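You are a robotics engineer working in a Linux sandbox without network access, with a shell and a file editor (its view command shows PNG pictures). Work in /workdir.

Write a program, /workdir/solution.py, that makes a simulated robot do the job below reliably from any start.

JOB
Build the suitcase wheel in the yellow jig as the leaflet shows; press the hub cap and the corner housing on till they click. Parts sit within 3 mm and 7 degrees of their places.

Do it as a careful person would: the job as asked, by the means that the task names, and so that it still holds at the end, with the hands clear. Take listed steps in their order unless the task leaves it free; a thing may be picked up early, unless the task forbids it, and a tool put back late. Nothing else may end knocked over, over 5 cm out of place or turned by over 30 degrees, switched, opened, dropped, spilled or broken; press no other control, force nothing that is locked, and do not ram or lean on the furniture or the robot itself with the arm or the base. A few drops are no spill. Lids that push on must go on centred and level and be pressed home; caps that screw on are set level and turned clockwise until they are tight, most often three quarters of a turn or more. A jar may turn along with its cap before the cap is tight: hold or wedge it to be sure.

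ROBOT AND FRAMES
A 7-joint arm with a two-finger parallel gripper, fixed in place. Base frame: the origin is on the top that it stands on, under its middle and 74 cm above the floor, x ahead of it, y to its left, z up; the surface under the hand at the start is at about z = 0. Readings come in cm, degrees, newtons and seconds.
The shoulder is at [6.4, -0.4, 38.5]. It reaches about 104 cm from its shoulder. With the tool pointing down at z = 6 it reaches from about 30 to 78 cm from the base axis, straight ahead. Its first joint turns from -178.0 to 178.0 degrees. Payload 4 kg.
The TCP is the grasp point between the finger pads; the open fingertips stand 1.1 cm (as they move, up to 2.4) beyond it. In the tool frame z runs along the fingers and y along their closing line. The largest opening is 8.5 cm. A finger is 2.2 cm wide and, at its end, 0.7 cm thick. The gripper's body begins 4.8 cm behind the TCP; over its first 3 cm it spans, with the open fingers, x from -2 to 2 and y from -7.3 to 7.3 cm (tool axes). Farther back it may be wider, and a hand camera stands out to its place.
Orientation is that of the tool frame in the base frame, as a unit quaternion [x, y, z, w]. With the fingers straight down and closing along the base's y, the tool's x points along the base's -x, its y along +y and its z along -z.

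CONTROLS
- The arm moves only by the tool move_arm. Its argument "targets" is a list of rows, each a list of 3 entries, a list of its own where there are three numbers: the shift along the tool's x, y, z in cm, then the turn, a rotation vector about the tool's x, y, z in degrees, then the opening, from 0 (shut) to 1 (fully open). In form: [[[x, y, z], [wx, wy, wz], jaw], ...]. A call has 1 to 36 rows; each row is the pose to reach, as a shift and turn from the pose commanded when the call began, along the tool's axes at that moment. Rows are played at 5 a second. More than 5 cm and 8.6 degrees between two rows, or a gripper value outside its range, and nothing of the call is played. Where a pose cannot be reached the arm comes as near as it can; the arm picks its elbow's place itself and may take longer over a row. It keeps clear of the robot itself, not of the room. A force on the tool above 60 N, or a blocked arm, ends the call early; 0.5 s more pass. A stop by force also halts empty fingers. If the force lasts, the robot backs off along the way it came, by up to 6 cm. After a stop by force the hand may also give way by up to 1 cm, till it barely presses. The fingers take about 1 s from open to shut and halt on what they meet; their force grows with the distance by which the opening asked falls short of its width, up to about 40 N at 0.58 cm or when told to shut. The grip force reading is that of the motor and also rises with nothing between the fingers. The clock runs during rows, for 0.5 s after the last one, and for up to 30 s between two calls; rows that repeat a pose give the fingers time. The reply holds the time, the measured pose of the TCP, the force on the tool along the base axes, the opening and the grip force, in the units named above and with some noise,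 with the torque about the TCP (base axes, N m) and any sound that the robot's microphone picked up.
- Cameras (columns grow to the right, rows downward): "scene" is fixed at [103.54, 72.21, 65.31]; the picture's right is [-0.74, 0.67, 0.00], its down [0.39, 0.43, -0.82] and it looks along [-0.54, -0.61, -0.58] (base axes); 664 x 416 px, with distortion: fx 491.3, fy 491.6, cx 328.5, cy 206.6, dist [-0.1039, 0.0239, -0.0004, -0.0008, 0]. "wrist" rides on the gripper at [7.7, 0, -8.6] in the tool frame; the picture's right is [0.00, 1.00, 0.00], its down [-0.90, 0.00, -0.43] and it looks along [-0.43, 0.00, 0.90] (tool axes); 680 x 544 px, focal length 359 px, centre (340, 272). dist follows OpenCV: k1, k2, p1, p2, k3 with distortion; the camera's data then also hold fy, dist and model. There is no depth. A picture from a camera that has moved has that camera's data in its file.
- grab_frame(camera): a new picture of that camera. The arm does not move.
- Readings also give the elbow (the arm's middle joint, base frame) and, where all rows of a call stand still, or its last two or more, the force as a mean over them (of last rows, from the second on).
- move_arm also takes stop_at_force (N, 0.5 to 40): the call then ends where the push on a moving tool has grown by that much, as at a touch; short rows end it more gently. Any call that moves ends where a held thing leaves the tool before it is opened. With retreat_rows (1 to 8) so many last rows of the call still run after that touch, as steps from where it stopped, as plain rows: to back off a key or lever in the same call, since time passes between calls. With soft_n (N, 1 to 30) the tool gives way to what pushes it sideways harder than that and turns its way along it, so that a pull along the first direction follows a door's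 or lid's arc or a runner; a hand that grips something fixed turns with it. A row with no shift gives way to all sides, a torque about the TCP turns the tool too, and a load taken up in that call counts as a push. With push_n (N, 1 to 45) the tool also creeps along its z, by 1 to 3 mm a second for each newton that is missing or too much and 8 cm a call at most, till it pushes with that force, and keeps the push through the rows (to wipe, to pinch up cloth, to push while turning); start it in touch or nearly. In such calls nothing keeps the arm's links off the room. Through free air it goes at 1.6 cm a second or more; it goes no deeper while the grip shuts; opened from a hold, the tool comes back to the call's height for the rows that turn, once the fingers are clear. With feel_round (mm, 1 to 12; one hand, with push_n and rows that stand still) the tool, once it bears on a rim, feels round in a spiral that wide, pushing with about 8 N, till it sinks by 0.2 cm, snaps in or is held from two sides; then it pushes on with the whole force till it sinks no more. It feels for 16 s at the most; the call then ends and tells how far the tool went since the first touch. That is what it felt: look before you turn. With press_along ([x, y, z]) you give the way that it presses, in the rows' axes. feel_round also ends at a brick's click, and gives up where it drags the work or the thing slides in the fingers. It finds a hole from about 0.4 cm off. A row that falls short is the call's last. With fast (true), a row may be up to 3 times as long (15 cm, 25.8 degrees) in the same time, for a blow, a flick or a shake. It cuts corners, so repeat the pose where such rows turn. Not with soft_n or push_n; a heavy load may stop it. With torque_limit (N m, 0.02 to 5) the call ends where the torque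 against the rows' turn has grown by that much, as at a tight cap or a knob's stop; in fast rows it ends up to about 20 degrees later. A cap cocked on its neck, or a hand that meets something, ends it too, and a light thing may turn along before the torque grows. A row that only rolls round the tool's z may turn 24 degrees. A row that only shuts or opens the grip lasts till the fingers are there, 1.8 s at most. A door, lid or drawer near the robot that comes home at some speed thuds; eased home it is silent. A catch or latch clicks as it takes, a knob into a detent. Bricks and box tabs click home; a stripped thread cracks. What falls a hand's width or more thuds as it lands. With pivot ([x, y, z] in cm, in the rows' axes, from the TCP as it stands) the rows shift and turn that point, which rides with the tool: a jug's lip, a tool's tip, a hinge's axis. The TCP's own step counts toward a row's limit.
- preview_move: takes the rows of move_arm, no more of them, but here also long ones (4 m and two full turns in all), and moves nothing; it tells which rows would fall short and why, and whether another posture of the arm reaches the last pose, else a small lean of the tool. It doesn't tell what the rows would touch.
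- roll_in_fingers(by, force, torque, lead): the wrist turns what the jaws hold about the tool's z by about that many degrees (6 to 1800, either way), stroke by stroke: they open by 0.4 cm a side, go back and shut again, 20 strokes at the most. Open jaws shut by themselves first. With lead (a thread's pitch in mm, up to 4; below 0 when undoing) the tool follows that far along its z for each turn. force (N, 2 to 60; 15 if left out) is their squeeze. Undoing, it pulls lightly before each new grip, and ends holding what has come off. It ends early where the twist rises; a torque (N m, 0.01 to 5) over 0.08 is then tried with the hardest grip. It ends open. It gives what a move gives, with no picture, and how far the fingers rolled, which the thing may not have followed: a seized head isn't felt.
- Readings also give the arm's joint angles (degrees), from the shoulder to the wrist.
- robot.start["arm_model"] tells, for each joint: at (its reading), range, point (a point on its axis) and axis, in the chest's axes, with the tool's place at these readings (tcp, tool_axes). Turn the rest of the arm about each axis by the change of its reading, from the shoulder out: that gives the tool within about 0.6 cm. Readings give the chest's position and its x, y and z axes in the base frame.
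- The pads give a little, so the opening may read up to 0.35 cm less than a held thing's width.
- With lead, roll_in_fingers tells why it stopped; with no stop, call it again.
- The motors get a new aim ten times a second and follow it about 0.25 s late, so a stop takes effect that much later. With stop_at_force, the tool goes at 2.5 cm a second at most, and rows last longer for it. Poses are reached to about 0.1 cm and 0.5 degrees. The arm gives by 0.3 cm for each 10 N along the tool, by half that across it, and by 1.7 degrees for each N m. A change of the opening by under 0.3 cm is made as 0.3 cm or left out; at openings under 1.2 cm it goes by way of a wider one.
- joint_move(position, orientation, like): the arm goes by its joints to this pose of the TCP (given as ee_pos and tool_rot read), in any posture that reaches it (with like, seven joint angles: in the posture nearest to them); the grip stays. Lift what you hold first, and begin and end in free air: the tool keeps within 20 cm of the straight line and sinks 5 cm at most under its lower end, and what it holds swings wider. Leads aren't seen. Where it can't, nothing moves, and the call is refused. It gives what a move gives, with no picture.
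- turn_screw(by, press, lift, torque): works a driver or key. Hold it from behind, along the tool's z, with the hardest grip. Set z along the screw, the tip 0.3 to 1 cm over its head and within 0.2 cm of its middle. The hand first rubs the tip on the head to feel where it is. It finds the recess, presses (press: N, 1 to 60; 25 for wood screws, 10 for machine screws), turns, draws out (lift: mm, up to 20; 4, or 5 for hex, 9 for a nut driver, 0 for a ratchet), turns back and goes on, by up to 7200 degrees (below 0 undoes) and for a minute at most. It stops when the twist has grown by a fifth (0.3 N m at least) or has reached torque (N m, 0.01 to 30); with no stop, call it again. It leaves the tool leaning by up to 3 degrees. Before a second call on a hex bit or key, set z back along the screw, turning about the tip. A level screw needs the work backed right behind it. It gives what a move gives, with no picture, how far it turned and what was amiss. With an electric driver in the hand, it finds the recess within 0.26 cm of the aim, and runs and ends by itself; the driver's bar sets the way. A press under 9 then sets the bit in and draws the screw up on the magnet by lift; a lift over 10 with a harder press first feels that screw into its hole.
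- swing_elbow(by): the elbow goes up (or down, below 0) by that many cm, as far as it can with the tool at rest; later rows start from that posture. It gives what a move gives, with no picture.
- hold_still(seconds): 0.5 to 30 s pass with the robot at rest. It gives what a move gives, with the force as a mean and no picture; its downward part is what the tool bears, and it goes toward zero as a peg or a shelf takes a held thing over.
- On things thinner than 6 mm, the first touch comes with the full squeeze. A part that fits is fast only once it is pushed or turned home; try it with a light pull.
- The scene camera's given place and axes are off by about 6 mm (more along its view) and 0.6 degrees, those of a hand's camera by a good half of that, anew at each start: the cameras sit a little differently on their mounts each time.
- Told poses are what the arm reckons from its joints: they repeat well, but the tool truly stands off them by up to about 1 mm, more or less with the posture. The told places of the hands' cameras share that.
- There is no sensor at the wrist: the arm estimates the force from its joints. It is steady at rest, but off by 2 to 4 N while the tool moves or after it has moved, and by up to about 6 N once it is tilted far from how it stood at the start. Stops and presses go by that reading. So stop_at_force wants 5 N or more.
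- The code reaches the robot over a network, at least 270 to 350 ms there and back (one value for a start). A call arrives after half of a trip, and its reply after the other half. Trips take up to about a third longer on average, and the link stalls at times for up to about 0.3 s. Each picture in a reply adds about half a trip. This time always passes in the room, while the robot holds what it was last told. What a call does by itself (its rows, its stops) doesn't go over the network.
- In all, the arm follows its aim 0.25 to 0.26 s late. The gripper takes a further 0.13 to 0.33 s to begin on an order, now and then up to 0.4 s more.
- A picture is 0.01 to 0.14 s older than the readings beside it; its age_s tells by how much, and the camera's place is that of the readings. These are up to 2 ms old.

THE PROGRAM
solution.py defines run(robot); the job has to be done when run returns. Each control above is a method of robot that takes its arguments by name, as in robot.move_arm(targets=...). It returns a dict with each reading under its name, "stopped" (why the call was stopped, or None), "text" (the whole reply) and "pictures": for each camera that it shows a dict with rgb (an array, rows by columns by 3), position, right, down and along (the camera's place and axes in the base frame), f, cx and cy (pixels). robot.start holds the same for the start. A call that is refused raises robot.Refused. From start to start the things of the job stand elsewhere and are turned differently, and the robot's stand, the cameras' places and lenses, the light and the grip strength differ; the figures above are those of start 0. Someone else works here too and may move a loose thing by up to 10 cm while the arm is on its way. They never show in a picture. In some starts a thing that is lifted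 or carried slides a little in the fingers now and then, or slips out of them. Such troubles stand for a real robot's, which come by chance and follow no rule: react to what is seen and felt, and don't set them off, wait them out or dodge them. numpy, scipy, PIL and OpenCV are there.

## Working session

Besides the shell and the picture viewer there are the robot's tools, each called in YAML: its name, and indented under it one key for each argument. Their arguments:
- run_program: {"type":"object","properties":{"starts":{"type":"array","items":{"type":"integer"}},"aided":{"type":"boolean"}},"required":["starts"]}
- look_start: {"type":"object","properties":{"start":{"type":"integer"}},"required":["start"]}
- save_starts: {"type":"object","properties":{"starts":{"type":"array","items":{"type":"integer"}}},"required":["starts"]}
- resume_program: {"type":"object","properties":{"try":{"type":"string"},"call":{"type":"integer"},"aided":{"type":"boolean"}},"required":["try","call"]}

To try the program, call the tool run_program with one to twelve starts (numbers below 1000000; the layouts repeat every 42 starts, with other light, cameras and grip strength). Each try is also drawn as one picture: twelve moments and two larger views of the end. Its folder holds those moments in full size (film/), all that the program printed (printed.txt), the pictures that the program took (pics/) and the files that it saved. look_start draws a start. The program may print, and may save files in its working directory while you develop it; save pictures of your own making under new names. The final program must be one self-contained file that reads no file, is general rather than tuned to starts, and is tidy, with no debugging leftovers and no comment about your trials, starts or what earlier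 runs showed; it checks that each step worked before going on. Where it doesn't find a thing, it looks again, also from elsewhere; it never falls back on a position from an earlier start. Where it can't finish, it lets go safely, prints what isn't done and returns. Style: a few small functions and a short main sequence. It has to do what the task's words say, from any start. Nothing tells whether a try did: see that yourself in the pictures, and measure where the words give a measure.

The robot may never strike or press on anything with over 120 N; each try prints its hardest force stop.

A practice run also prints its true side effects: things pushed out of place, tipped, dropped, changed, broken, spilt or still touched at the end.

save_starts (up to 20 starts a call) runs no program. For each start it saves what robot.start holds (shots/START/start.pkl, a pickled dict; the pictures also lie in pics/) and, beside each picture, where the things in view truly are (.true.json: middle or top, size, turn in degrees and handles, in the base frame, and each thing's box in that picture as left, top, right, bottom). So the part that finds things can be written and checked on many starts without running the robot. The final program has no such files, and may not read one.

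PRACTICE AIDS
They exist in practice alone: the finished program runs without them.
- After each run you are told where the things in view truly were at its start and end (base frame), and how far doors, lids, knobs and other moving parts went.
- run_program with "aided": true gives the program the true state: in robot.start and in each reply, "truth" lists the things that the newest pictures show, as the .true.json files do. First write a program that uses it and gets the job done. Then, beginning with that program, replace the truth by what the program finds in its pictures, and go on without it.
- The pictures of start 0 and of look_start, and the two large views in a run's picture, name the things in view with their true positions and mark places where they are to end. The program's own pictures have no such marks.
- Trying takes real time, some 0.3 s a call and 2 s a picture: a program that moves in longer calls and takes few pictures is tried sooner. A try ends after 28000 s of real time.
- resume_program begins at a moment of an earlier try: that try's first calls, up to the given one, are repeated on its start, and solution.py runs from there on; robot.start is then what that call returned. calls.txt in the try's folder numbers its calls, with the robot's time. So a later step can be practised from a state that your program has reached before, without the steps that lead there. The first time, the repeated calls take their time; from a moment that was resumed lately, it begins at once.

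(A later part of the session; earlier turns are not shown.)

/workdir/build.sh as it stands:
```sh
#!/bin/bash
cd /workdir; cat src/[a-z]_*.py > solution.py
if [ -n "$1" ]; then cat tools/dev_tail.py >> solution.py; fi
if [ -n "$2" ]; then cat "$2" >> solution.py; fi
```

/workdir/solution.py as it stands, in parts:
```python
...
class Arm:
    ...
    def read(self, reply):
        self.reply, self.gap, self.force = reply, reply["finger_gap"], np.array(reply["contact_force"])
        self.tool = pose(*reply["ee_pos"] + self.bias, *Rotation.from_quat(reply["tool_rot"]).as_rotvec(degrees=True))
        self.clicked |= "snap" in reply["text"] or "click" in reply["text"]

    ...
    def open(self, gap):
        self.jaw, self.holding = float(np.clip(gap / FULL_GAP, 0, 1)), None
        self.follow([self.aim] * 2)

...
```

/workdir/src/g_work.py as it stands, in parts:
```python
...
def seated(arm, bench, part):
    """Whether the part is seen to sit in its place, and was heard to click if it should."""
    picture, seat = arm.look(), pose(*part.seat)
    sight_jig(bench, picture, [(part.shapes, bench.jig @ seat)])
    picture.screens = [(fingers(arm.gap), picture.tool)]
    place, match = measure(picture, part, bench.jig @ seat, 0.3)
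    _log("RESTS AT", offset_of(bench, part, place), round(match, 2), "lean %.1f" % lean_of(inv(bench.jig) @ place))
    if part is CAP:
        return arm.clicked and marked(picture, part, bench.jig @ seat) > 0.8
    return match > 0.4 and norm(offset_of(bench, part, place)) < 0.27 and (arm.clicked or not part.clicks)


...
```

View /workdir/start0/pics/000_scene.png

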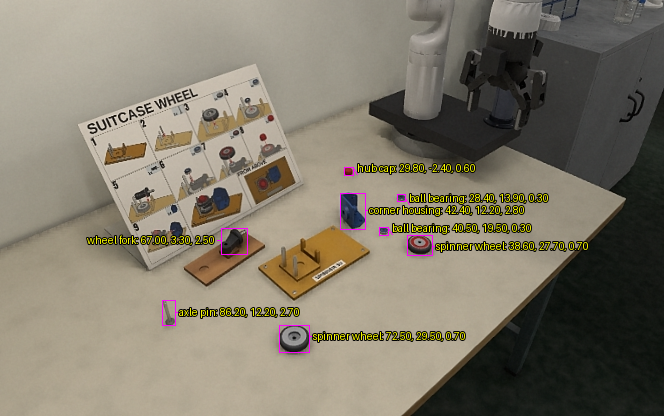

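```bash
cd /workdir; python3 tools/brief.py runs/017_start*; ls runs/017_start7 runs/017_start7/film; cat tools/show.py; cat tools/brief.py; cat tools/draw.py
```

```text
runs/017_start0
 | apin E1,5,-31 R-3,0,-3 m0.66 | lwhe E-2,-3,8 R-0,-6,3 m0.61 | lbea E-8,-5,401 P6,2,63 F25 PR-6,-0,8 F24 R-0,-3,-1 m0.7 | wfor E-9,-2,16 R-7,-1,24 m0.55 | ubea E-6,4,190 P10,-1,8 F22 R-4,-1,28 m0.7 PR-9,1,6 F14 R-1,3,21 m0.68 | uwhe E-9,-6,11 R-3,-4,12 m0.76 | hcap E-9,-3,9 snap20 P3,6,-4 F24 R-19,2,48 m0.49 snap2 | chou E-11,2,-1 P-13,0,0 F10 R-4,-3,-6 m0.62
runs/017_start11
 | apin E-0,1,-12 R-8,5,-9 m0.67 !it is no longer w | lwhe E3,4,1 R0,2,6 m0.75 | lbea E7,4,410 P-4,-7,54 F26 PR-15,-6,1 F35 R-8,1,5 m0.71 | wfor E-1,-0,1 R-5,3,19 m0.53 | ubea E-4,-2,190 P4,2,-1 F34 R-16,15,10 m0.3 PR-13,-2,2 F32 R1,-3,24 m0.7 | uwhe E2,8,10 R-3,4,11 m0.79 | hcap E5,2,6 snap12 P5,3,-7 F19 R11,-4,35 m0.51 snap4 | chou E-6,-6,-1 P-9,1,3 F9 R-7,5,-4 m0.68
runs/017_start12
 | apin E-4,3,-2 R3,3,-14 m0.75 | lwhe E-1,6,0 R2,9,3 m0.76 | lbea E-2,4,395 P4,1,54 F17 PR-6,-3,5 F23 R0,1,-8 m0.68 | wfor E-11,-3,15 R-6,3,22 m0.59 | ubea E-8,-1,195 P2,-1,5 F30 R32,-12,-7 m0.27 PR-4,-2,6 F39 R1,2,17 m0.73 | uwhe E-4,-4,10 R2,-1,7 m0.76 | hcap E-9,0,12 snap20 P4,0,-4 F23 R-9,3,37 m0.52 snap3 | chou E-12,3,-1 P-14,1,0 F11 R-5,-2,-3 m0.58
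runs/017_start14
 | apin E-4,-0,3 R8,-3,-15 m0.68 | lwhe E1,-3,6 R7,-4,3 m0.62 | lbea E-12,-4,405 P6,4,59 F23 PR1,2,0 F20 R2,5,-0 m0.74 | wfor E-5,-1,17 R-1,-4,18 m0.64 | ubea E-13,2,193 P8,-8,10 F28 R24,-14,17 m0.35 PR0,-4,5 F29 R-2,3,21 m0.77 | uwhe E-5,2,10 R-2,1,10 m0.76 | hcap E-4,-4,10 snap19 P-7,1,-7 F24 R-9,1,33 m0.58 snap2 | chou E-6,-2,-0 P-15,-0,0 F10 R-5,-5,-3 m0.63
runs/017_start2
 | apin E-3,5,-11 R-6,3,-11 m0.59 | lwhe E2,2,4 R-0,1,8 m0.72 | lbea E12,-3,403 P-3,3,50 F28 PR3,-6,6 F30 R-6,-1,-11 m0.69 | wfor E2,2,13 R4,3,19 m0.41 | ubea E4,-5,190 P-2,4,-0 F33 R3,6,27 m0.62 PR-4,4,9 F19 R9,4,20 m0.62 !it slipped out of !it was not found !it was not found !it was not found !it was not found !it was not found
runs/017_start21
 | apin E-1,4,-2 R6,-2,-17 m0.74 | lwhe E-2,1,6 R-1,-2,5 m0.56 | lbea E-4,6,408 P-2,-3,52 F35 PR-2,1,7 F38 R7,-7,-2 m0.75 | wfor E-0,1,12 R-5,-6,21 m0.61 | ubea E-8,8,197 P-0,-2,1 F36 R18,-5,25 m0.41 PR1,5,3 F39 R-10,-5,12 m0.81 !it is no longer w | uwhe E-2,4,11 R3,-1,9 m0.76 | hcap E-8,4,13 snap15 P10,-1,4 F23 R-3,-1,19 m0.6 snap6 | chou E-13,-4,1 P-11,-3,-1 F11 R-5,-3,-3 m0.6
runs/017_start25
 | apin E3,1,-6 R-2,3,-6 m0.59 | lwhe E-3,-6,5 R-4,-3,8 m0.7 | lbea E3,-1,402 P1,0,66 F28 PR-8,3,7 F26 R-3,6,1 m0.66 | wfor E4,-1,6 R0,-4,10 m0.45 | ubea E4,-0,198 P2,2,9 F30 R-26,22,-3 m0.27 PR-1,-3,10 F39 R0,1,29 m0.61
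runs/017_start3
 | apin E-2,1,10 R-2,-3,-4 m0.67 | lwhe E-6,-1,-3 R-5,-1,11 m0.66 | lbea E-6,-0,406 P3,-0,49 F33 PR-6,-0,4 F35 R7,-1,2 m0.64 | wfor E-6,-2,13 R2,-4,12 m0.57 | ubea E-8,2,188 P10,-6,7 F24 R-6,-4,27 m0.64 PR7,3,0 F17 R-10,-2,17 m0.67 | uwhe E-4,-8,8 R-2,-6,10 m0.75 | hcap E-6,1,4 snap22 P-2,1,-10 F27 R-11,-1,29 m0.51 snap6 | chou E-14,2,-1 P-11,7,-1 F14 R-2,-2,-7 m0.59
runs/017_start5
 | apin E-3,-3,-9 R2,-2,-6 m0.63 | lwhe E-6,-0,4 R-2,0,5 m0.59 | lbea E-4,2,412 P3,-5,39 F21 PR-5,-5,1 F32 R-1,5,6 m0.72 | wfor E-5,-1,13 R-0,-2,15 m0.62 | ubea E-10,-6,191 P5,4,5 F27 R37,-5,-12 m0.29 PR-7,-3,8 F36 R2,-2,22 m0.73 | uwhe E-7,-6,9 R5,-1,10 m0.76 | hcap E-3,-4,16 snap13 P-6,3,1 F18 R-10,4,23 m0.67 snap3 | chou E-18,0,-3 P-16,0,-4 F11 R-7,-1,-4 m0.63
runs/017_start6
 | apin E-1,-1,-6 R2,-0,-11 m0.72 | lwhe E-5,-4,7 R2,-9,5 m0.79 | lbea E-7,2,401 P-1,1,55 F20 PR-3,-10,1 F19 R2,5,1 m0.72 | wfor E-8,6,18 R-2,1,18 m0.63 | ubea E-12,-0,197 P6,1,12 F27 R36,-22,-13 m0.3 PR-4,-9,1 F35 R-1,-1,25 m0.77 | uwhe E-5,-2,15 R1,-6,8 m0.75 | hcap E-0,-3,18 P-3,4,3 F38 R-9,-0,42 m0.59 snap24 PR7,5,1 F29 R-5,-2,5 m0.64 snap1 | chou E-9,-0,7 P-15,1,7 F9 R-5,-5,-5 m0.64
runs/017_start7
 | apin E-3,1,25 R-2,-1,18 m0.24 R4,0,9 m0.23
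runs/017_start9
 | apin E-6,2,17 R2,5,6 m0.65 | lwhe E-7,-3,6 R4,4,12 m0.54 | lbea E-6,3,402 P15,-4,33 F24 PR-3,5,4 F39 R10,-5,-5 m0.68 | wfor E-13,-0,16 R4,4,9 m0.5 | ubea E-12,0,175 P5,-3,-2 F23 R-3,1,26 m0.63 | uwhe E-7,2,13 R3,3,14 m0.69 | hcap E-3,-7,11 snap18 P-7,-0,-6 F24 R-8,4,14 m0.48 snap1 | chou E-14,1,4 P-17,-5,2 F8 R-5,-0,-3 m0.5
runs/017_start7:
calls.pkl
calls.txt
film
film.png
log.txt
ov0.jpg
pics
printed.txt
solution.py

runs/017_start7/film:
00_0s.png
01_7s.png
02_8s.png
03_16s.png
04_22s.png
05_29s.png
06_29s.png
07_37s.png
08_42s.png
09_48s.png
10_54s.png
11_55s.png
import sys,re
# compact view of a run log: python tools/show.py folder [from] [to] [-a]
f=sys.argv[1]; args=[a for a in sys.argv[2:] if a[0]!='-']; lo=int(args[0]) if args else 0; hi=int(args[1]) if len(args)>1 else 10**9
full='-a' in sys.argv
n=0; run=[]
def flush():
    global run
    if run: print(f"   push#{run[0][0]}", " ".join(f"{z}/{F}" for _,z,F in run)); run=[]
for l in open(f+'/log.txt'):
    l=re.sub(r"\|? ?stops so far: \d+ ?\|?","",l.rstrip()); m=re.match(r'#(\d+)',l)
    if m: n=int(m.group(1))
    if not lo<=n<=hi: continue
    if "picture" in l[:14] or (l.startswith("   truth") and "-t" not in sys.argv): continue
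    mm=re.match(r'#\d+ move n=(\d+) t=\S+ p=\[(.*?)\] F=\[(.*?)\] gap=(\S+) el=\S+ q7=\S+ (\{.*?\})? ?(.*?) ?err=(.*)',l)
    if mm and not full:
        F=[float(x) for x in mm.group(3).split(',')]; p=[float(x) for x in mm.group(2).split(',')]
        if mm.group(1)=="1" and not mm.group(6).strip(): run.append((n,"%.2f"%p[2],"%.0f"%max(F,key=abs))); continue
        if not mm.group(6).strip() or mm.group(6).strip().endswith('touch'): continue
    flush()
    if not full and (l.startswith('   notice') or l.startswith('   jig')) and '-n' not in sys.argv: continue
    print(l[:260])
flush()
import sys,re,glob
# one line per part: how it went
for f in sys.argv[1:]:
    print(f)
    out='';F=0;n=0
    for l in open(f+'/log.txt'):
        l=l.rstrip()
        m=re.search(r'F=\[(.*?)\]',l)
        if m: F=max(F,max(abs(float(x)) for x in m.group(1).split(',')))
        if 'snap' in l and m: out+=f" snap{max(abs(float(x)) for x in m.group(1).split(',')):.0f}"
        v=re.search(r'\[(.*?)\]',l); c=lambda:",".join(f"{float(x)*100:.0f}" for x in v.group(1).split())
        if l.startswith('ENDED'): 
            name=l[9:l.index('[')].split(); out+=f" | {name[0][0]}{name[-1][:3]} E{c()}"
        elif l.startswith('PUSHED'): out+=f" P{c()} F{F:.0f}"; F=0
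        elif l.startswith('PRESSED'): out+=f" PR{c()} F{F:.0f}"; F=0
        elif l.startswith('RESTS'): out+=f" R{c()} m{l.split(']')[1].split()[0]}"
        elif l.startswith('TROUBLE'): out+=" !"+l[8:25]
    print(out)
def overlay(picture,things,zoom=None,size=600,base=None):
    """things: list of (shapes, place). zoom: None or (centre pixel, half size)"""
    img=np.clip(picture.tones*np.array([190,185,170]),0,255).astype(np.uint8)[...,::-1].copy()
    pts=[]
    for shapes,place in things:
        _,px,_=visible_edges(picture,shapes,inv(picture.camera)@place,spacing=3)
        pts.append(px)
    if zoom is None: c=np.array([340,272]); h=340; 
    elif zoom=='auto':
        a=pts[0] if len(pts[0]) else np.array([[340.,272]])
        c=(a.min(0)+a.max(0))/2; h=max(25,(a.max(0)-a.min(0)).max()*0.75)
    else: c,h=np.array(zoom[0]),zoom[1]
    k=size/(2*h)
    M=np.array([[k,0,size/2-k*c[0]],[0,k,size/2-k*c[1]]])
    out=cv2.warpAffine(img,M,(size,size),flags=cv2.INTER_CUBIC)
    cols=[(0,255,0),(255,0,255),(255,255,0),(0,128,255)]
    for i,px in enumerate(pts):
        for p in px@M[:,:2].T+M[:,2]:
            cv2.circle(out,(int(p[0]*16),int(p[1]*16)),12,cols[i%4],-1,cv2.LINE_AA,4)
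    return out
```

```bash
cd /workdir; sed -i 's/norm(offset_of(bench, part, place)) < 0.27/norm(offset_of(bench, part, place)) < 0.36/' src/g_work.py; ./build.sh dev; python3 -c "import ast;ast.parse(open('solution.py').read())"
```

```text
(no output)
```

run_program:
  starts: [8,10,13,15,16,17,18,19,20,22,23,24]

```text
start 8: the program ran to its end; ended at 466 s after 272 calls; force stops 0; side effects: none; picture: runs/018_start8/film.png
truly, at the start (base frame, cm): axle pin middle [60.4, 5.3, 2.7], turned -156.0 degrees; spinner wheel middle [67.1, 6.3, 0.7], turned 96.0 degrees; ball bearing middle [51.2, 6.0, 0.3], turned 116.0 degrees; wheel fork middle [77.0, 9.4, 2.5], turned 30.0 degrees; ball bearing middle [30.1, 16.3, 0.3], turned -71.0 degrees; spinner wheel middle [36.6, 20.5, 0.7], turned 176.0 degrees; hub cap middle [54.6, 29.7, 0.6], turned -74.0 degrees; corner housing middle [36.2, 7.2, 2.8], turned -128.0 degrees; wheel leaflet middle [52.4, -12.2, 13.3], turned 172.0 degrees; fork board middle [79.8, 10.9, 1.3], turned -167.0 degrees
truly, at the end (base frame, cm): spinner wheel middle [61.0, 16.9, 2.1], turned 127.0 degrees; wheel fork middle [58.5, 16.2, 3.6], turned -46.0 degrees; spinner wheel middle [61.0, 17.0, 5.2], turned 150.0 degrees; hub cap middle [61.0, 17.0, 6.4], turned -104.0 degrees; corner housing middle [54.8, 15.9, 3.6], turned 0.0 degrees; fork board middle [79.8, 10.9, 1.3], turned -167.0 degrees; wheel leaflet middle [52.4, -12.2, 13.3], turned 172.0 degrees
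upper wheel: it slipped out of the fingers

start 10: the program ran to its end; ended at 168 s after 105 calls; force stops 0; side effects: sp axle is still touched; picture: runs/018_start10/film.png
truly, at the start (base frame, cm): axle pin middle [74.1, -3.8, 2.7], turned 153.0 degrees; spinner wheel middle [63.0, -1.0, 0.7], turned 7.0 degrees; ball bearing middle [43.5, 15.5, 0.3], turned -82.0 degrees; wheel fork middle [81.2, 7.0, 2.5], turned 15.0 degrees; ball bearing middle [68.4, 16.6, 0.3], turned -6.0 degrees; spinner wheel middle [32.8, 23.4, 0.7], turned 170.0 degrees; hub cap middle [52.5, 2.4, 0.6], turned -133.0 degrees; corner housing middle [41.3, -0.5, 2.8], turned -115.0 degrees; wheel leaflet middle [58.4, -19.6, 13.3], turned 170.0 degrees
truly, at the end (base frame, cm): axle pin middle [61.0, 11.8, 11.4], turned 152.0 degrees; spinner wheel middle [61.0, 11.8, 9.7], turned 8.0 degrees; ball bearing middle [61.0, 11.8, 10.1], turned -105.0 degrees; wheel fork middle [81.2, 7.0, 2.5], turned 15.0 degrees; ball bearing middle [68.4, 16.6, 0.3], turned -6.0 degrees; spinner wheel middle [32.8, 23.4, 0.7], turned 170.0 degrees; hub cap middle [52.5, 2.4, 0.6], turned -133.0 degrees; corner housing middle [41.3, -0.5, 2.8], turned -115.0 degrees; fork board middle [84.4, 7.7, 1.3], turned 178.0 degrees; wheel leaflet middle [58.4, -19.6, 13.3], turned 170.0 degrees
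olution.py", line 1127, in run
    _run(rec)
    ~~~~^^^^^
  File "solution.py", line 989, in run
    install(arm, bench, part)
    ~~~~~~~^^^^^^^^^^^^^^^^^^
  File "solution.py", line 980, in install
    raise Trouble("it does not sit in its place")
<run_path>.Trouble: it does not sit in its place

start 13: the program ran to its end; ended at 389 s after 241 calls; force stops 0; side effects: none; picture: runs/018_start13/film.png
truly, at the start (base frame, cm): axle pin middle [68.7, 29.9, 2.7], turned 28.0 degrees; spinner wheel middle [89.3, 24.3, 0.7], turned 25.0 degrees; ball bearing middle [56.2, 32.9, 0.3], turned 95.0 degrees; wheel fork middle [69.9, 7.3, 2.5], turned 15.0 degrees; ball bearing middle [57.0, 5.1, 0.3], turned 172.0 degrees; spinner wheel middle [43.8, 30.3, 0.7], turned 167.0 degrees; hub cap middle [42.6, 23.8, 0.6], turned -98.0 degrees; corner housing middle [30.3, 11.5, 2.8], turned -125.0 degrees
truly, at the end (base frame, cm): spinner wheel middle [61.0, 21.9, 2.1], turned 6.0 degrees; wheel fork middle [58.5, 21.1, 3.6], turned 42.0 degrees; spinner wheel middle [61.0, 21.9, 5.2], turned 148.0 degrees; hub cap middle [61.1, 21.9, 6.4], turned -127.0 degrees; corner housing middle [54.9, 20.9, 3.6], turned 0.0 degrees; fork board middle [73.1, 8.0, 1.3], turned 178.0 degrees; wheel leaflet middle [62.8, -12.4, 13.3], turned 179.0 degrees

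start 15: the program ran to its end; ended at 446 s after 255 calls; force stops 0; side effects: none; picture: runs/018_start15/film.png
truly, at the start (base frame, cm): axle pin middle [53.3, -3.3, 2.7], turned 10.0 degrees; spinner wheel middle [79.0, 19.9, 0.7], turned 38.0 degrees; ball bearing middle [43.8, -2.2, 0.3], turned 103.0 degrees; wheel fork middle [62.3, 0.4, 2.5], turned 43.0 degrees; ball bearing middle [48.2, 2.0, 0.3], turned 100.0 degrees; spinner wheel middle [35.6, 24.8, 0.7], turned -165.0 degrees; hub cap middle [27.2, 31.3, 0.6], turned 77.0 degrees; corner housing middle [27.6, 4.0, 2.8], turned -172.0 degrees; wheel leaflet middle [55.9, -17.0, 13.3], turned -177.0 degrees
truly, at the end (base frame, cm): spinner wheel middle [56.0, 16.9, 2.1], turned 15.0 degrees; wheel fork middle [53.5, 16.1, 3.6], turned 63.0 degrees; spinner wheel middle [56.1, 16.9, 5.2], turned 170.0 degrees; hub cap middle [56.1, 16.9, 6.4], turned 17.0 degrees; corner housing middle [49.9, 15.9, 3.6], turned 0.0 degrees; fork board middle [64.8, 2.5, 1.3], turned -154.0 degrees; wheel leaflet middle [55.9, -17.0, 13.3], turned -177.0 degrees
upper wheel: it slipped out of the fingers
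upper wheel: it is no longer where it was seen

start 16: the program ran to its end; ended at 384 s after 224 calls; force stops 0; side effects: none; picture: runs/018_start16/film.png
truly, at the start (base frame, cm): axle pin middle [68.9, 32.9, 2.7], turned -28.0 degrees; spinner wheel middle [55.2, 4.2, 0.7], turned -91.0 degrees; ball bearing middle [75.8, 24.9, 0.3], turned -74.0 degrees; wheel fork middle [71.7, 6.2, 2.5], turned 14.0 degrees; ball bearing middle [32.9, 15.4, 0.3], turned 128.0 degrees; spinner wheel middle [36.0, 28.2, 0.7], turned 165.0 degrees; hub cap middle [38.1, 21.6, 0.6], turned 59.0 degrees; corner housing middle [41.1, 5.8, 2.8], turned -160.0 degrees
truly, at the end (base frame, cm): spinner wheel middle [61.0, 21.9, 2.1], turned -90.0 degrees; wheel fork middle [58.6, 21.1, 3.6], turned 75.0 degrees; spinner wheel middle [61.1, 21.9, 5.2], turned 131.0 degrees; hub cap middle [61.1, 21.9, 6.4], turned 30.0 degrees; corner housing middle [54.9, 20.9, 3.6], turned -26.0 degrees; fork board middle [74.8, 6.8, 1.3], turned 177.0 degrees; wheel leaflet middle [50.8, -11.5, 13.3], turned 179.0 degrees

start 17: the program ran to its end; ended at 396 s after 224 calls; force stops 0; side effects: none; picture: runs/018_start17/film.png
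truly, at the start (base frame, cm): axle pin middle [80.1, 29.0, 2.7], turned 132.0 degrees; spinner wheel middle [55.4, 7.9, 0.7], turned -160.0 degrees; ball bearing middle [55.1, 34.1, 0.3], turned 151.0 degrees; wheel fork middle [71.2, 11.4, 2.5], turned 13.0 degrees; ball bearing middle [29.6, 9.1, 0.3], turned 61.0 degrees; spinner wheel middle [34.9, 29.4, 0.7], turned 150.0 degrees; hub cap middle [38.8, 20.3, 0.6], turned -175.0 degrees; corner housing middle [35.6, 9.3, 2.8], turned -143.0 degrees; wheel leaflet middle [42.7, -10.0, 13.3], turned -172.0 degrees
truly, at the end (base frame, cm): spinner wheel middle [56.0, 22.0, 2.1], turned -168.0 degrees; wheel fork middle [53.5, 21.2, 3.6], turned 69.0 degrees; spinner wheel middle [56.1, 21.9, 5.2], turned 102.0 degrees; hub cap middle [56.1, 21.9, 6.4], turned 154.0 degrees; corner housing middle [49.9, 21.0, 3.6], turned 0.0 degrees; fork board middle [74.4, 12.0, 1.3], turned 176.0 degrees; wheel leaflet middle [42.7, -10.0, 13.3], turned -172.0 degrees

start 18: the program ran to its end; ended at 366 s after 219 calls; force stops 0; side effects: none; picture: runs/018_start18/film.png
truly, at the start (base frame, cm): axle pin middle [86.7, 10.0, 2.7], turned 19.0 degrees; spinner wheel middle [56.7, 12.1, 0.7], turned -54.0 degrees; ball bearing middle [65.6, 28.0, 0.3], turned -176.0 degrees; wheel fork middle [66.9, 12.1, 2.5], turned 15.0 degrees; ball bearing middle [34.3, 31.0, 0.3], turned 140.0 degrees; spinner wheel middle [28.5, 23.1, 0.7], turned 172.0 degrees; hub cap middle [32.1, 9.4, 0.6], turned 156.0 degrees; corner housing middle [20.1, 12.6, 2.8], turned -138.0 degrees
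truly, at the end (base frame, cm): spinner wheel middle [51.0, 21.9, 2.1], turned -14.0 degrees; wheel fork middle [48.5, 21.1, 3.6], turned 63.0 degrees; spinner wheel middle [51.1, 21.9, 5.2], turned 126.0 degrees; hub cap middle [51.1, 21.9, 6.4], turned 136.0 degrees; corner housing middle [44.9, 20.9, 3.6], turned 0.0 degrees; fork board middle [70.1, 12.8, 1.3], turned 178.0 degrees; wheel leaflet middle [56.4, -6.9, 13.3], turned 180.0 degrees

start 19: the program ran to its end; ended at 367 s after 210 calls; force stops 0; side effects: none; picture: runs/018_start19/film.png
truly, at the start (base frame, cm): axle pin middle [36.2, 21.5, 2.7], turned 71.0 degrees; spinner wheel middle [25.8, 1.5, 0.7], turned -45.0 degrees; ball bearing middle [52.5, 27.9, 0.3], turned -65.0 degrees; wheel fork middle [24.6, 20.2, 2.5], turned -169.0 degrees; ball bearing middle [80.8, 24.5, 0.3], turned -113.0 degrees; spinner wheel middle [72.4, 18.7, 0.7], turned -32.0 degrees; hub cap middle [63.9, 5.1, 0.6], turned 20.0 degrees; corner housing middle [63.8, 27.9, 2.8], turned 55.0 degrees; wheel leaflet middle [55.5, 44.5, 13.3], turned -2.0 degrees; fork board middle [21.3, 19.8, 1.3], turned -6.0 degrees
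truly, at the end (base frame, cm): spinner wheel middle [44.0, 13.1, 2.1], turned -41.0 degrees; wheel fork middle [46.5, 13.9, 3.6], turned -112.0 degrees; spinner wheel middle [44.0, 13.1, 5.2], turned -49.0 degrees; hub cap middle [43.9, 13.1, 6.4], turned 24.0 degrees; corner housing middle [50.1, 14.2, 3.6], turned -180.0 degrees; fork board middle [21.3, 19.8, 1.3], turned -6.0 degrees; wheel leaflet middle [55.5, 44.5, 13.3], turned -2.0 degrees

start 20: the program ran to its end; ended at 448 s after 264 calls; force stops 0; side effects: none; picture: runs/018_start20/film.png
truly, at the start (base frame, cm): axle pin middle [67.9, 4.1, 2.7], turned -17.0 degrees; spinner wheel middle [50.7, 8.8, 0.7], turned -127.0 degrees; ball bearing middle [57.4, 6.8, 0.3], turned -4.0 degrees; wheel fork middle [77.3, 17.1, 2.5], turned 12.0 degrees; ball bearing middle [27.6, 15.7, 0.3], turned 57.0 degrees; spinner wheel middle [36.4, 21.8, 0.7], turned 178.0 degrees; hub cap middle [42.2, 19.1, 0.6], turned -171.0 degrees; corner housing middle [41.4, 12.8, 2.8], turned -133.0 degrees; wheel leaflet middle [60.6, -9.8, 13.3], turned 178.0 degrees; fork board middle [80.5, 17.6, 1.3], turned 175.0 degrees
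truly, at the end (base frame, cm): spinner wheel middle [61.0, 21.9, 2.1], turned -132.0 degrees; wheel fork middle [58.5, 21.1, 3.6], turned -25.0 degrees; spinner wheel middle [61.1, 21.9, 5.2], turned 150.0 degrees; hub cap middle [61.1, 21.9, 6.4], turned 162.0 degrees; corner housing middle [54.9, 20.8, 3.6], turned 0.0 degrees; fork board middle [80.5, 17.6, 1.3], turned 175.0 degrees; wheel leaflet middle [60.6, -9.8, 13.3], turned 178.0 degrees
lower wheel: it slipped out of the fingers

start 22: the program ran to its end; ended at 394 s after 226 calls; force stops 0; side effects: none; picture: runs/018_start22/film.png
truly, at the start (base frame, cm): axle pin middle [19.7, -65.2, 2.7], turned 157.0 degrees; spinner wheel middle [38.9, -65.8, 0.7], turned -12.0 degrees; ball bearing middle [7.9, -62.2, 0.3], turned 3.0 degrees; wheel fork middle [11.6, -73.0, 2.5], turned -76.0 degrees; ball bearing middle [32.0, -45.1, 0.3], turned -137.0 degrees; spinner wheel middle [26.2, -33.7, 0.7], turned 102.0 degrees; hub cap middle [18.7, -22.4, 0.6], turned -150.0 degrees; corner housing middle [10.6, -36.9, 2.8], turned 153.0 degrees; wheel leaflet middle [-9.1, -46.5, 13.3], turned 94.0 degrees
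truly, at the end (base frame, cm): spinner wheel middle [21.9, -56.0, 2.1], turned -44.0 degrees; wheel fork middle [21.1, -53.5, 3.6], turned -160.0 degrees; spinner wheel middle [21.9, -56.1, 5.2], turned 73.0 degrees; hub cap middle [21.9, -56.1, 6.4], turned 179.0 degrees; corner housing middle [20.9, -49.9, 3.6], turned -90.0 degrees; fork board middle [12.2, -76.2, 1.3], turned 87.0 degrees; wheel leaflet middle [-9.1, -46.5, 13.3], turned 94.0 degrees

start 23: the program ran to its end; ended at 397 s after 224 calls; force stops 0; side effects: none; picture: runs/018_start23/film.png
truly, at the start (base frame, cm): axle pin middle [40.7, 59.8, 2.7], turned 179.0 degrees; spinner wheel middle [20.9, 71.6, 0.7], turned 62.0 degrees; ball bearing middle [37.7, 55.3, 0.3], turned -78.0 degrees; wheel fork middle [37.4, 68.8, 2.5], turned 66.0 degrees; ball bearing middle [11.3, 61.4, 0.3], turned 141.0 degrees; spinner wheel middle [17.7, 29.9, 0.7], turned -122.0 degrees; hub cap middle [15.9, 59.3, 0.6], turned 68.0 degrees; corner housing middle [25.2, 34.0, 2.8], turned -86.0 degrees
truly, at the end (base frame, cm): spinner wheel middle [27.7, 58.7, 2.1], turned 26.0 degrees; wheel fork middle [26.4, 56.4, 3.6], turned -10.0 degrees; spinner wheel middle [27.7, 58.7, 5.2], turned -150.0 degrees; hub cap middle [27.7, 58.7, 6.4], turned -3.0 degrees; corner housing middle [24.0, 53.6, 3.6], turned 45.0 degrees; fork board middle [38.9, 71.7, 1.3], turned -131.0 degrees; wheel leaflet middle [55.5, 43.3, 13.3], turned -146.0 degrees

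start 24: the program ran to its end; ended at 404 s after 234 calls; force stops 0; side effects: none; picture: runs/018_start24/film.png
truly, at the start (base frame, cm): axle pin middle [62.6, 13.6, 2.7], turned 151.0 degrees; spinner wheel middle [45.0, 29.0, 0.7], turned -112.0 degrees; ball bearing middle [72.5, 20.6, 0.3], turned -171.0 degrees; wheel fork middle [63.6, 1.5, 2.5], turned 20.0 degrees; ball bearing middle [31.4, 6.7, 0.3], turned 104.0 degrees; spinner wheel middle [28.2, 21.3, 0.7], turned 144.0 degrees; hub cap middle [40.7, 2.1, 0.6], turned 52.0 degrees; corner housing middle [24.7, 6.2, 2.8], turned -116.0 degrees
truly, at the end (base frame, cm): spinner wheel middle [51.0, 16.9, 2.1], turned -152.0 degrees; wheel fork middle [48.5, 16.1, 3.6], turned -43.0 degrees; spinner wheel middle [51.1, 16.9, 5.2], turned 106.0 degrees; hub cap middle [51.1, 16.9, 6.4], turned 51.0 degrees; corner housing middle [44.9, 15.9, 3.6], turned 0.0 degrees; fork board middle [66.7, 2.5, 1.3], turned -177.0 degrees; wheel leaflet middle [47.8, -13.8, 13.3], turned 177.0 degrees
```

```bash
cd /workdir; python3 tools/brief.py runs/018_start*; python3 tools/show.py runs/018_start10 80 105 -a | cut -c1-230
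```

```text
runs/018_start10
 | apin E-3,-2,-4 R-1,3,-6 m0.66 | lwhe E-10,-2,3 R-8,4,4 m0.54 | lbea E-7,3,411 P11,-2,39 F29 PR-0,3,2 F39 R-11,5,-25 m0.21
runs/018_start13
 | apin E-5,-2,-5 R-3,2,6 m0.58 | lwhe E-5,3,9 R1,8,10 m0.73 | lbea E-16,-6,414 P23,4,40 F24 PR-2,-7,5 F33 R9,1,-8 m0.7 | wfor E-5,0,14 R-0,3,15 m0.52 | ubea E-14,4,187 P4,-2,0 F28 R36,1,-11 m0.25 PR-8,2,10 F32 R2,6,23 m0.63 | uwhe E0,2,52 P0,1,11 F11 R5,4,12 m0.72 | hcap E-10,0,13 snap21 P1,3,-7 F24 R-3,5,29 m0.47 snap5 | chou E-11,1,1 P-14,-0,-1 F12 R-2,2,-7 m0.55
runs/018_start15
 | apin E-5,5,-2 R2,6,-6 m0.77 | lwhe E-7,-7,7 R-6,-6,10 m0.68 | lbea E-10,-1,420 P3,6,50 F24 PR-1,-6,10 F29 R1,7,8 m0.72 | wfor E-7,-1,10 R-7,-1,28 m0.57 | ubea E-8,-1,196 P7,-2,7 F33 R25,-10,14 m0.27 PR-9,6,7 F36 R-2,-5,31 m0.75 !it slipped out of !it is no longer w | uwhe E-4,-4,57 P2,6,6 F14 R-1,3,9 m0.77 | hcap E-11,-1,13 snap17 P0,2,-3 F22 R-8,1,22 m0.62 snap2 | chou E-9,-2,1 P-10,-0,2 F11 R-5,4,-2 m0.57
runs/018_start16
 | apin E1,-2,-13 R-5,1,0 m0.6 | lwhe E-6,3,8 R-4,2,8 m0.56 | lbea E-13,-4,398 P6,1,48 F21 PR-4,-5,-1 F34 R5,-2,-8 m0.71 | wfor E-2,-6,6 R-2,-2,17 m0.55 | ubea E-7,-5,190 P1,-1,5 F28 R42,3,-18 m0.26 PR-4,1,5 F31 R-6,-1,30 m0.69 | uwhe E-8,-4,56 P6,-4,6 F20 R5,-3,12 m0.74 | hcap E-14,-6,3 snap11 P-2,-3,-6 F14 R-8,-6,14 m0.58 snap4 | chou E-14,-6,-1 P-12,0,-2 F12 R-5,4,-5 m0.6
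runs/018_start17
 | apin E-1,2,-21 R-6,-1,8 m0.7 | lwhe E-3,-2,5 R1,-6,6 m0.61 | lbea E-10,4,392 P6,3,48 F22 PR-13,-3,5 F26 R3,-1,-4 m0.73 | wfor E-6,3,10 R-1,0,17 m0.57 | ubea E-12,-2,191 P8,1,3 F32 R27,-0,9 m0.35 PR3,-1,4 F30 R-11,-1,20 m0.74 | uwhe E-2,-1,6 R4,-3,8 m0.77 | hcap E-5,-3,12 snap12 P-1,-2,-2 F17 R-3,-0,22 m0.58 snap1 | chou E-12,6,-1 P-15,-0,-2 F8 R-5,-5,-4 m0.58
runs/018_start18
 | apin E0,-1,-18 R-2,-4,-8 m0.72 | lwhe E-2,1,1 R-2,-5,4 m0.59 | lbea E-7,2,415 P3,-3,52 F28 PR-7,0,-22 F22 R9,-3,-3 m0.72 | wfor E-4,-0,9 R-5,-5,10 m0.62 | ubea E-4,0,189 P8,-6,-0 F24 R28,-11,11 m0.31 PR-4,-2,-22 F32 R1,-4,20 m0.71 | uwhe E-6,-1,4 R2,-4,10 m0.77 | hcap E-1,-5,6 snap18 P1,-0,-9 F26 R-9,-4,16 m0.62 snap6 | chou E-16,-2,1 P-16,0,1 F14 R-8,0,-1 m0.56
runs/018_start19
 | apin E-2,2,-10 R-6,-0,-16 m0.57 | lwhe E5,-2,3 R-0,-5,6 m0.65 | lbea E0,4,411 P-1,-1,56 F24 PR0,3,3 F30 R-4,-4,13 m0.69 | wfor E4,1,5 R0,-2,8 m0.57 | ubea E8,5,166 P-8,3,-38 F20 R0,-2,14 m0.78 | uwhe E1,6,11 R-1,2,13 m0.78 | hcap E4,-4,10 snap21 P3,-1,-6 F27 R8,0,24 m0.67 snap3 | chou E-11,9,5 P-10,5,1 F10 R-7,5,-4 m0.7
runs/018_start20
 | apin E-8,-1,1 R3,4,3 m0.55 !it slipped out of | lwhe E-1,1,11 R0,-1,9 m0.56 | lbea E-7,-4,404 P14,2,31 F26 PR-9,-7,0 F37 R9,3,-8 m0.68 | wfor E-5,-1,12 R-1,3,17 m0.57 | ubea E-3,-5,193 P-2,0,-15 F25 R36,2,-1 m0.38 PR-7,-0,4 F31 R-2,5,25 m0.62 | uwhe E-9,-5,59 P-2,-0,9 F11 R0,-2,15 m0.72 | hcap E-7,-7,11 snap16 P5,-1,-3 F20 R-2,4,26 m0.46 snap1 | chou E-15,1,-1 P-15,3,-0 F9 R-4,6,-5 m0.59
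runs/018_start22
 | apin E-1,-1,14 R2,5,9 m0.54 | lwhe E-14,1,7 R-9,4,13 m0.57 | lbea E-10,-2,398 P6,1,48 F25 PR-10,5,7 F28 R2,5,-8 m0.66 | wfor E-12,-4,11 R-4,5,20 m0.53 | ubea E-5,0,188 P3,-3,0 F25 R43,-4,-14 m0.32 PR2,2,10 F33 R-6,-5,23 m0.54 | uwhe E-16,-6,11 R-8,1,19 m0.68 | hcap E0,-8,9 snap23 P-5,5,-12 F28 R10,4,29 m0.38 snap1 | chou E-10,-3,-0 P-10,-3,2 F9 R-2,0,-8 m0.55
runs/018_start23
 | apin E0,-1,-5 R2,-4,-10 m0.66 | lwhe E-10,-4,2 R-5,-5,1 m0.61 | lbea E-4,1,398 P1,-3,54 F19 PR-1,-1,2 F21 R4,-3,-4 m0.73 | wfor E-8,-0,19 R-4,-4,18 m0.63 | ubea E-7,-6,192 P3,2,0 F30 R39,0,-7 m0.37 PR-5,-7,-0 F29 R2,-1,17 m0.79 | uwhe E-9,-5,10 R-2,-1,13 m0.76 | hcap E-8,-6,12 snap18 P7,4,-1 F23 R1,3,13 m0.66 snap2 | chou E-8,-3,-1 P-10,-5,3 F8 R-2,-7,-5 m0.61
runs/018_start24
 | apin E-6,-2,13 R2,-1,8 m0.59 | lwhe E-7,-1,6 R-3,-4,9 m0.55 | lbea E-8,-5,405 P11,4,49 F22 PR-6,-7,5 F26 R4,3,-5 m0.65 | wfor E2,-2,4 R0,-1,14 m0.49 | ubea E-4,-6,189 P3,3,-1 F33 R28,21,4 m0.26 PR-6,-0,9 F40 R0,-0,20 m0.59 | uwhe E-2,-3,11 R1,-3,18 m0.68 | hcap E-7,-7,8 P-2,1,-11 F46 R-6,-4,35 m0.51 snap24 PR1,-4,8 F29 R14,-2,28 m0.39 snap1 | chou E-15,2,1 P-16,0,1 F10 R-1,-0,-5 m0.51
runs/018_start8
 | apin E0,-2,-6 R-3,-1,1 m0.72 | lwhe E-10,-2,4 R4,5,8 m0.56 | lbea E1,-1,413 P3,-1,38 F23 PR-5,-6,4 F36 R6,5,-7 m0.7 | wfor E-5,4,11 R-4,5,12 m0.57 | ubea E-8,3,196 P11,3,11 F31 R34,-14,-6 m0.28 PR-2,1,2 F36 R-1,-0,17 m0.6 !it slipped out of | uwhe E-6,-1,9 R-0,-2,15 m0.7 | hcap E-4,-3,11 P-1,0,-5 F42 R-7,1,36 m0.55 snap24 PR0,-0,-0 F29 R-7,-3,41 m0.4 snap7 | chou E-14,-5,-2 P-13,-3,-0 F15 R-1,-3,-8 m0.6
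#80 move n=24 t=139.7 p=[60.97, 11.81, 9.05] F=[0.3, 0.4, 1.3] gap=1.0 el=63 q7=-15 {'stop_at_force': 7} stopped in row 10: touch err=[1, 0, 414] 0.2
PRESS from [ 0.01 -0.    3.84]
#81 move n=1 t=140.7 p=[61.02, 11.84, 9.02] F=[-0.6, 0.2, 5.5] gap=1.0 el=62 q7=-15   err=[6, 3, 27] 0.1
#82 move n=1 t=141.9 p=[61.04, 11.83, 9.02] F=[-1.4, -0.1, 10.8] gap=1.04 el=63 q7=-15   err=[15, 5, 57] 0.4
#83 move n=1 t=142.8 p=[61.03, 11.85, 9.01] F=[-2.3, 0.8, 14.7] gap=1.04 el=63 q7=-15   err=[25, 10, 86] 0.4
#84 move n=1 t=143.9 p=[60.99, 11.85, 9.0] F=[-2.3, 1.5, 19.1] gap=1.04 el=63 q7=-16   err=[32, 13, 115] 0.8
#85 move n=1 t=144.9 p=[61.01, 11.85, 9.0] F=[-2.2, -1.0, 24.0] gap=1.04 el=62 q7=-15   err=[42, 15, 145] 0.8
#86 move n=1 t=145.9 p=[61.04, 11.85, 8.92] F=[-3.1, -0.5, 26.9] gap=1.04 el=62 q7=-15   err=[54, 21, 167] 0.9
#87 move n=1 t=146.9 p=[61.03, 11.83, 8.8] F=[-2.0, 0.0, 28.0] gap=1.04 el=62 q7=-15   err=[66, 24, 185] 1.2
#88 move n=1 t=147.9 p=[61.01, 11.86, 8.48] F=[-1.0, 1.3, 27.8] gap=1.04 el=62 q7=-15   err=[75, 30, 182] 1.6
#89 move n=1 t=149.0 p=[60.99, 11.86, 8.15] F=[0.5, 0.5, 26.7] gap=1.04 el=62 q7=-16   err=[81, 34, 179] 1.6
#90 move n=1 t=150.0 p=[60.98, 11.81, 7.97] F=[1.2, 1.2, 27.6] gap=1.04 el=62 q7=-15   err=[83, 33, 191] 1.9
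#91 move n=1 t=151.0 p=[60.98, 11.85, 7.67] F=[1.6, 0.6, 26.3] gap=1.04 el=62 q7=-15   err=[84, 36, 190] 1.5
#92 move n=1 t=152.0 p=[60.99, 11.83, 7.32] F=[1.1, 2.1, 27.8] gap=1.04 el=61 q7=-15   err=[84, 37, 186] 1.1
#93 move n=1 t=153.0 p=[60.95, 11.84, 6.91] F=[0.5, 2.2, 25.3] gap=1.04 el=61 q7=-15   err=[80, 37, 176] 1.8
#94 move n=1 t=154.0 p=[60.96, 11.85, 6.69] F=[1.6, 1.5, 26.6] gap=1.04 el=61 q7=-16   err=[82, 38, 182] 1.9
#95 move n=1 t=155.1 p=[61.01, 11.84, 6.4] F=[0.2, 1.1, 26.7] gap=1.04 el=61 q7=-15   err=[85, 39, 183] 1.5
#96 move n=1 t=156.1 p=[60.97, 11.83, 6.09] F=[1.5, -0.1, 26.7] gap=1.04 el=61 q7=-15   err=[84, 40, 183] 1.7
#97 move n=1 t=157.1 p=[61.0, 11.83, 5.87] F=[0.5, 2.5, 28.2] gap=1.04 el=60 q7=-15   err=[87, 41, 191] 1.4
#98 move n=1 t=158.1 p=[60.98, 11.82, 5.58] F=[2.7, 1.2, 28.3] gap=1.04 el=60 q7=-15   err=[88, 38, 192] 1.5
#99 move n=1 t=159.1 p=[60.99, 11.84, 5.22] F=[0.2, 1.2, 29.3] gap=1.04 el=60 q7=-16   err=[87, 41, 186] 1.5
#100 move n=1 t=160.9 p=[60.97, 11.91, 5.2] F=[-1.4, 2.7, 33.7] gap=0.72 el=60 q7=-16   err=[88, 49, 214] 1.8
#101 move n=1 t=161.9 p=[60.98, 11.91, 5.2] F=[-3.0, 2.9, 38.9] gap=0.72 el=60 q7=-15   err=[93, 55, 243] 1.8
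#102 move n=6 t=163.9 p=[60.96, 11.84, 5.23] F=[-0.6, 0.0, 3.6] gap=0.6 el=60 q7=-15   err=[0, 3, 3] 0.1
PRESSED to [-0.    0.03  0.02] False
#103 move n=2 t=165.1 p=[60.9, 11.82, 5.84] F=[-0.1, 0.1, 0.2] gap=0.6 el=61 q7=-15   err=[-6, 0, -7] 0.1
#104 move n=6 t=167.2 p=[60.92, 11.82, 12.88] F=[0.2, 0.5, 0.1] gap=0.6 el=65 q7=-15   err=[-2, 0, -1] 0.1
   jig [61.07 11.86 -0.09] yaw -179.98 [-0.01 -0.08] m 0.59
   measure lower bearing [61.18 11.8   1.85] d [ 0.11 -0.05 -0.25] tilt [ 0.01 -0.08] m 0.21
RESTS AT [-0.11  0.05 -0.25] 0.21 lean 0.0
Traceback (most recent call last):
  File "solution.py", line 1127, in run
    _run(rec)
    ~~~~^^^^^
  File "solution.py", line 989, in run
    install(arm, bench, part)
    ~~~~~~~^^^^^^^^^^^^^^^^^^
  File "solution.py", line 980, in install
    raise Trouble("it does not sit in its place")
<run_path>.Trouble: it does not sit in its place
```

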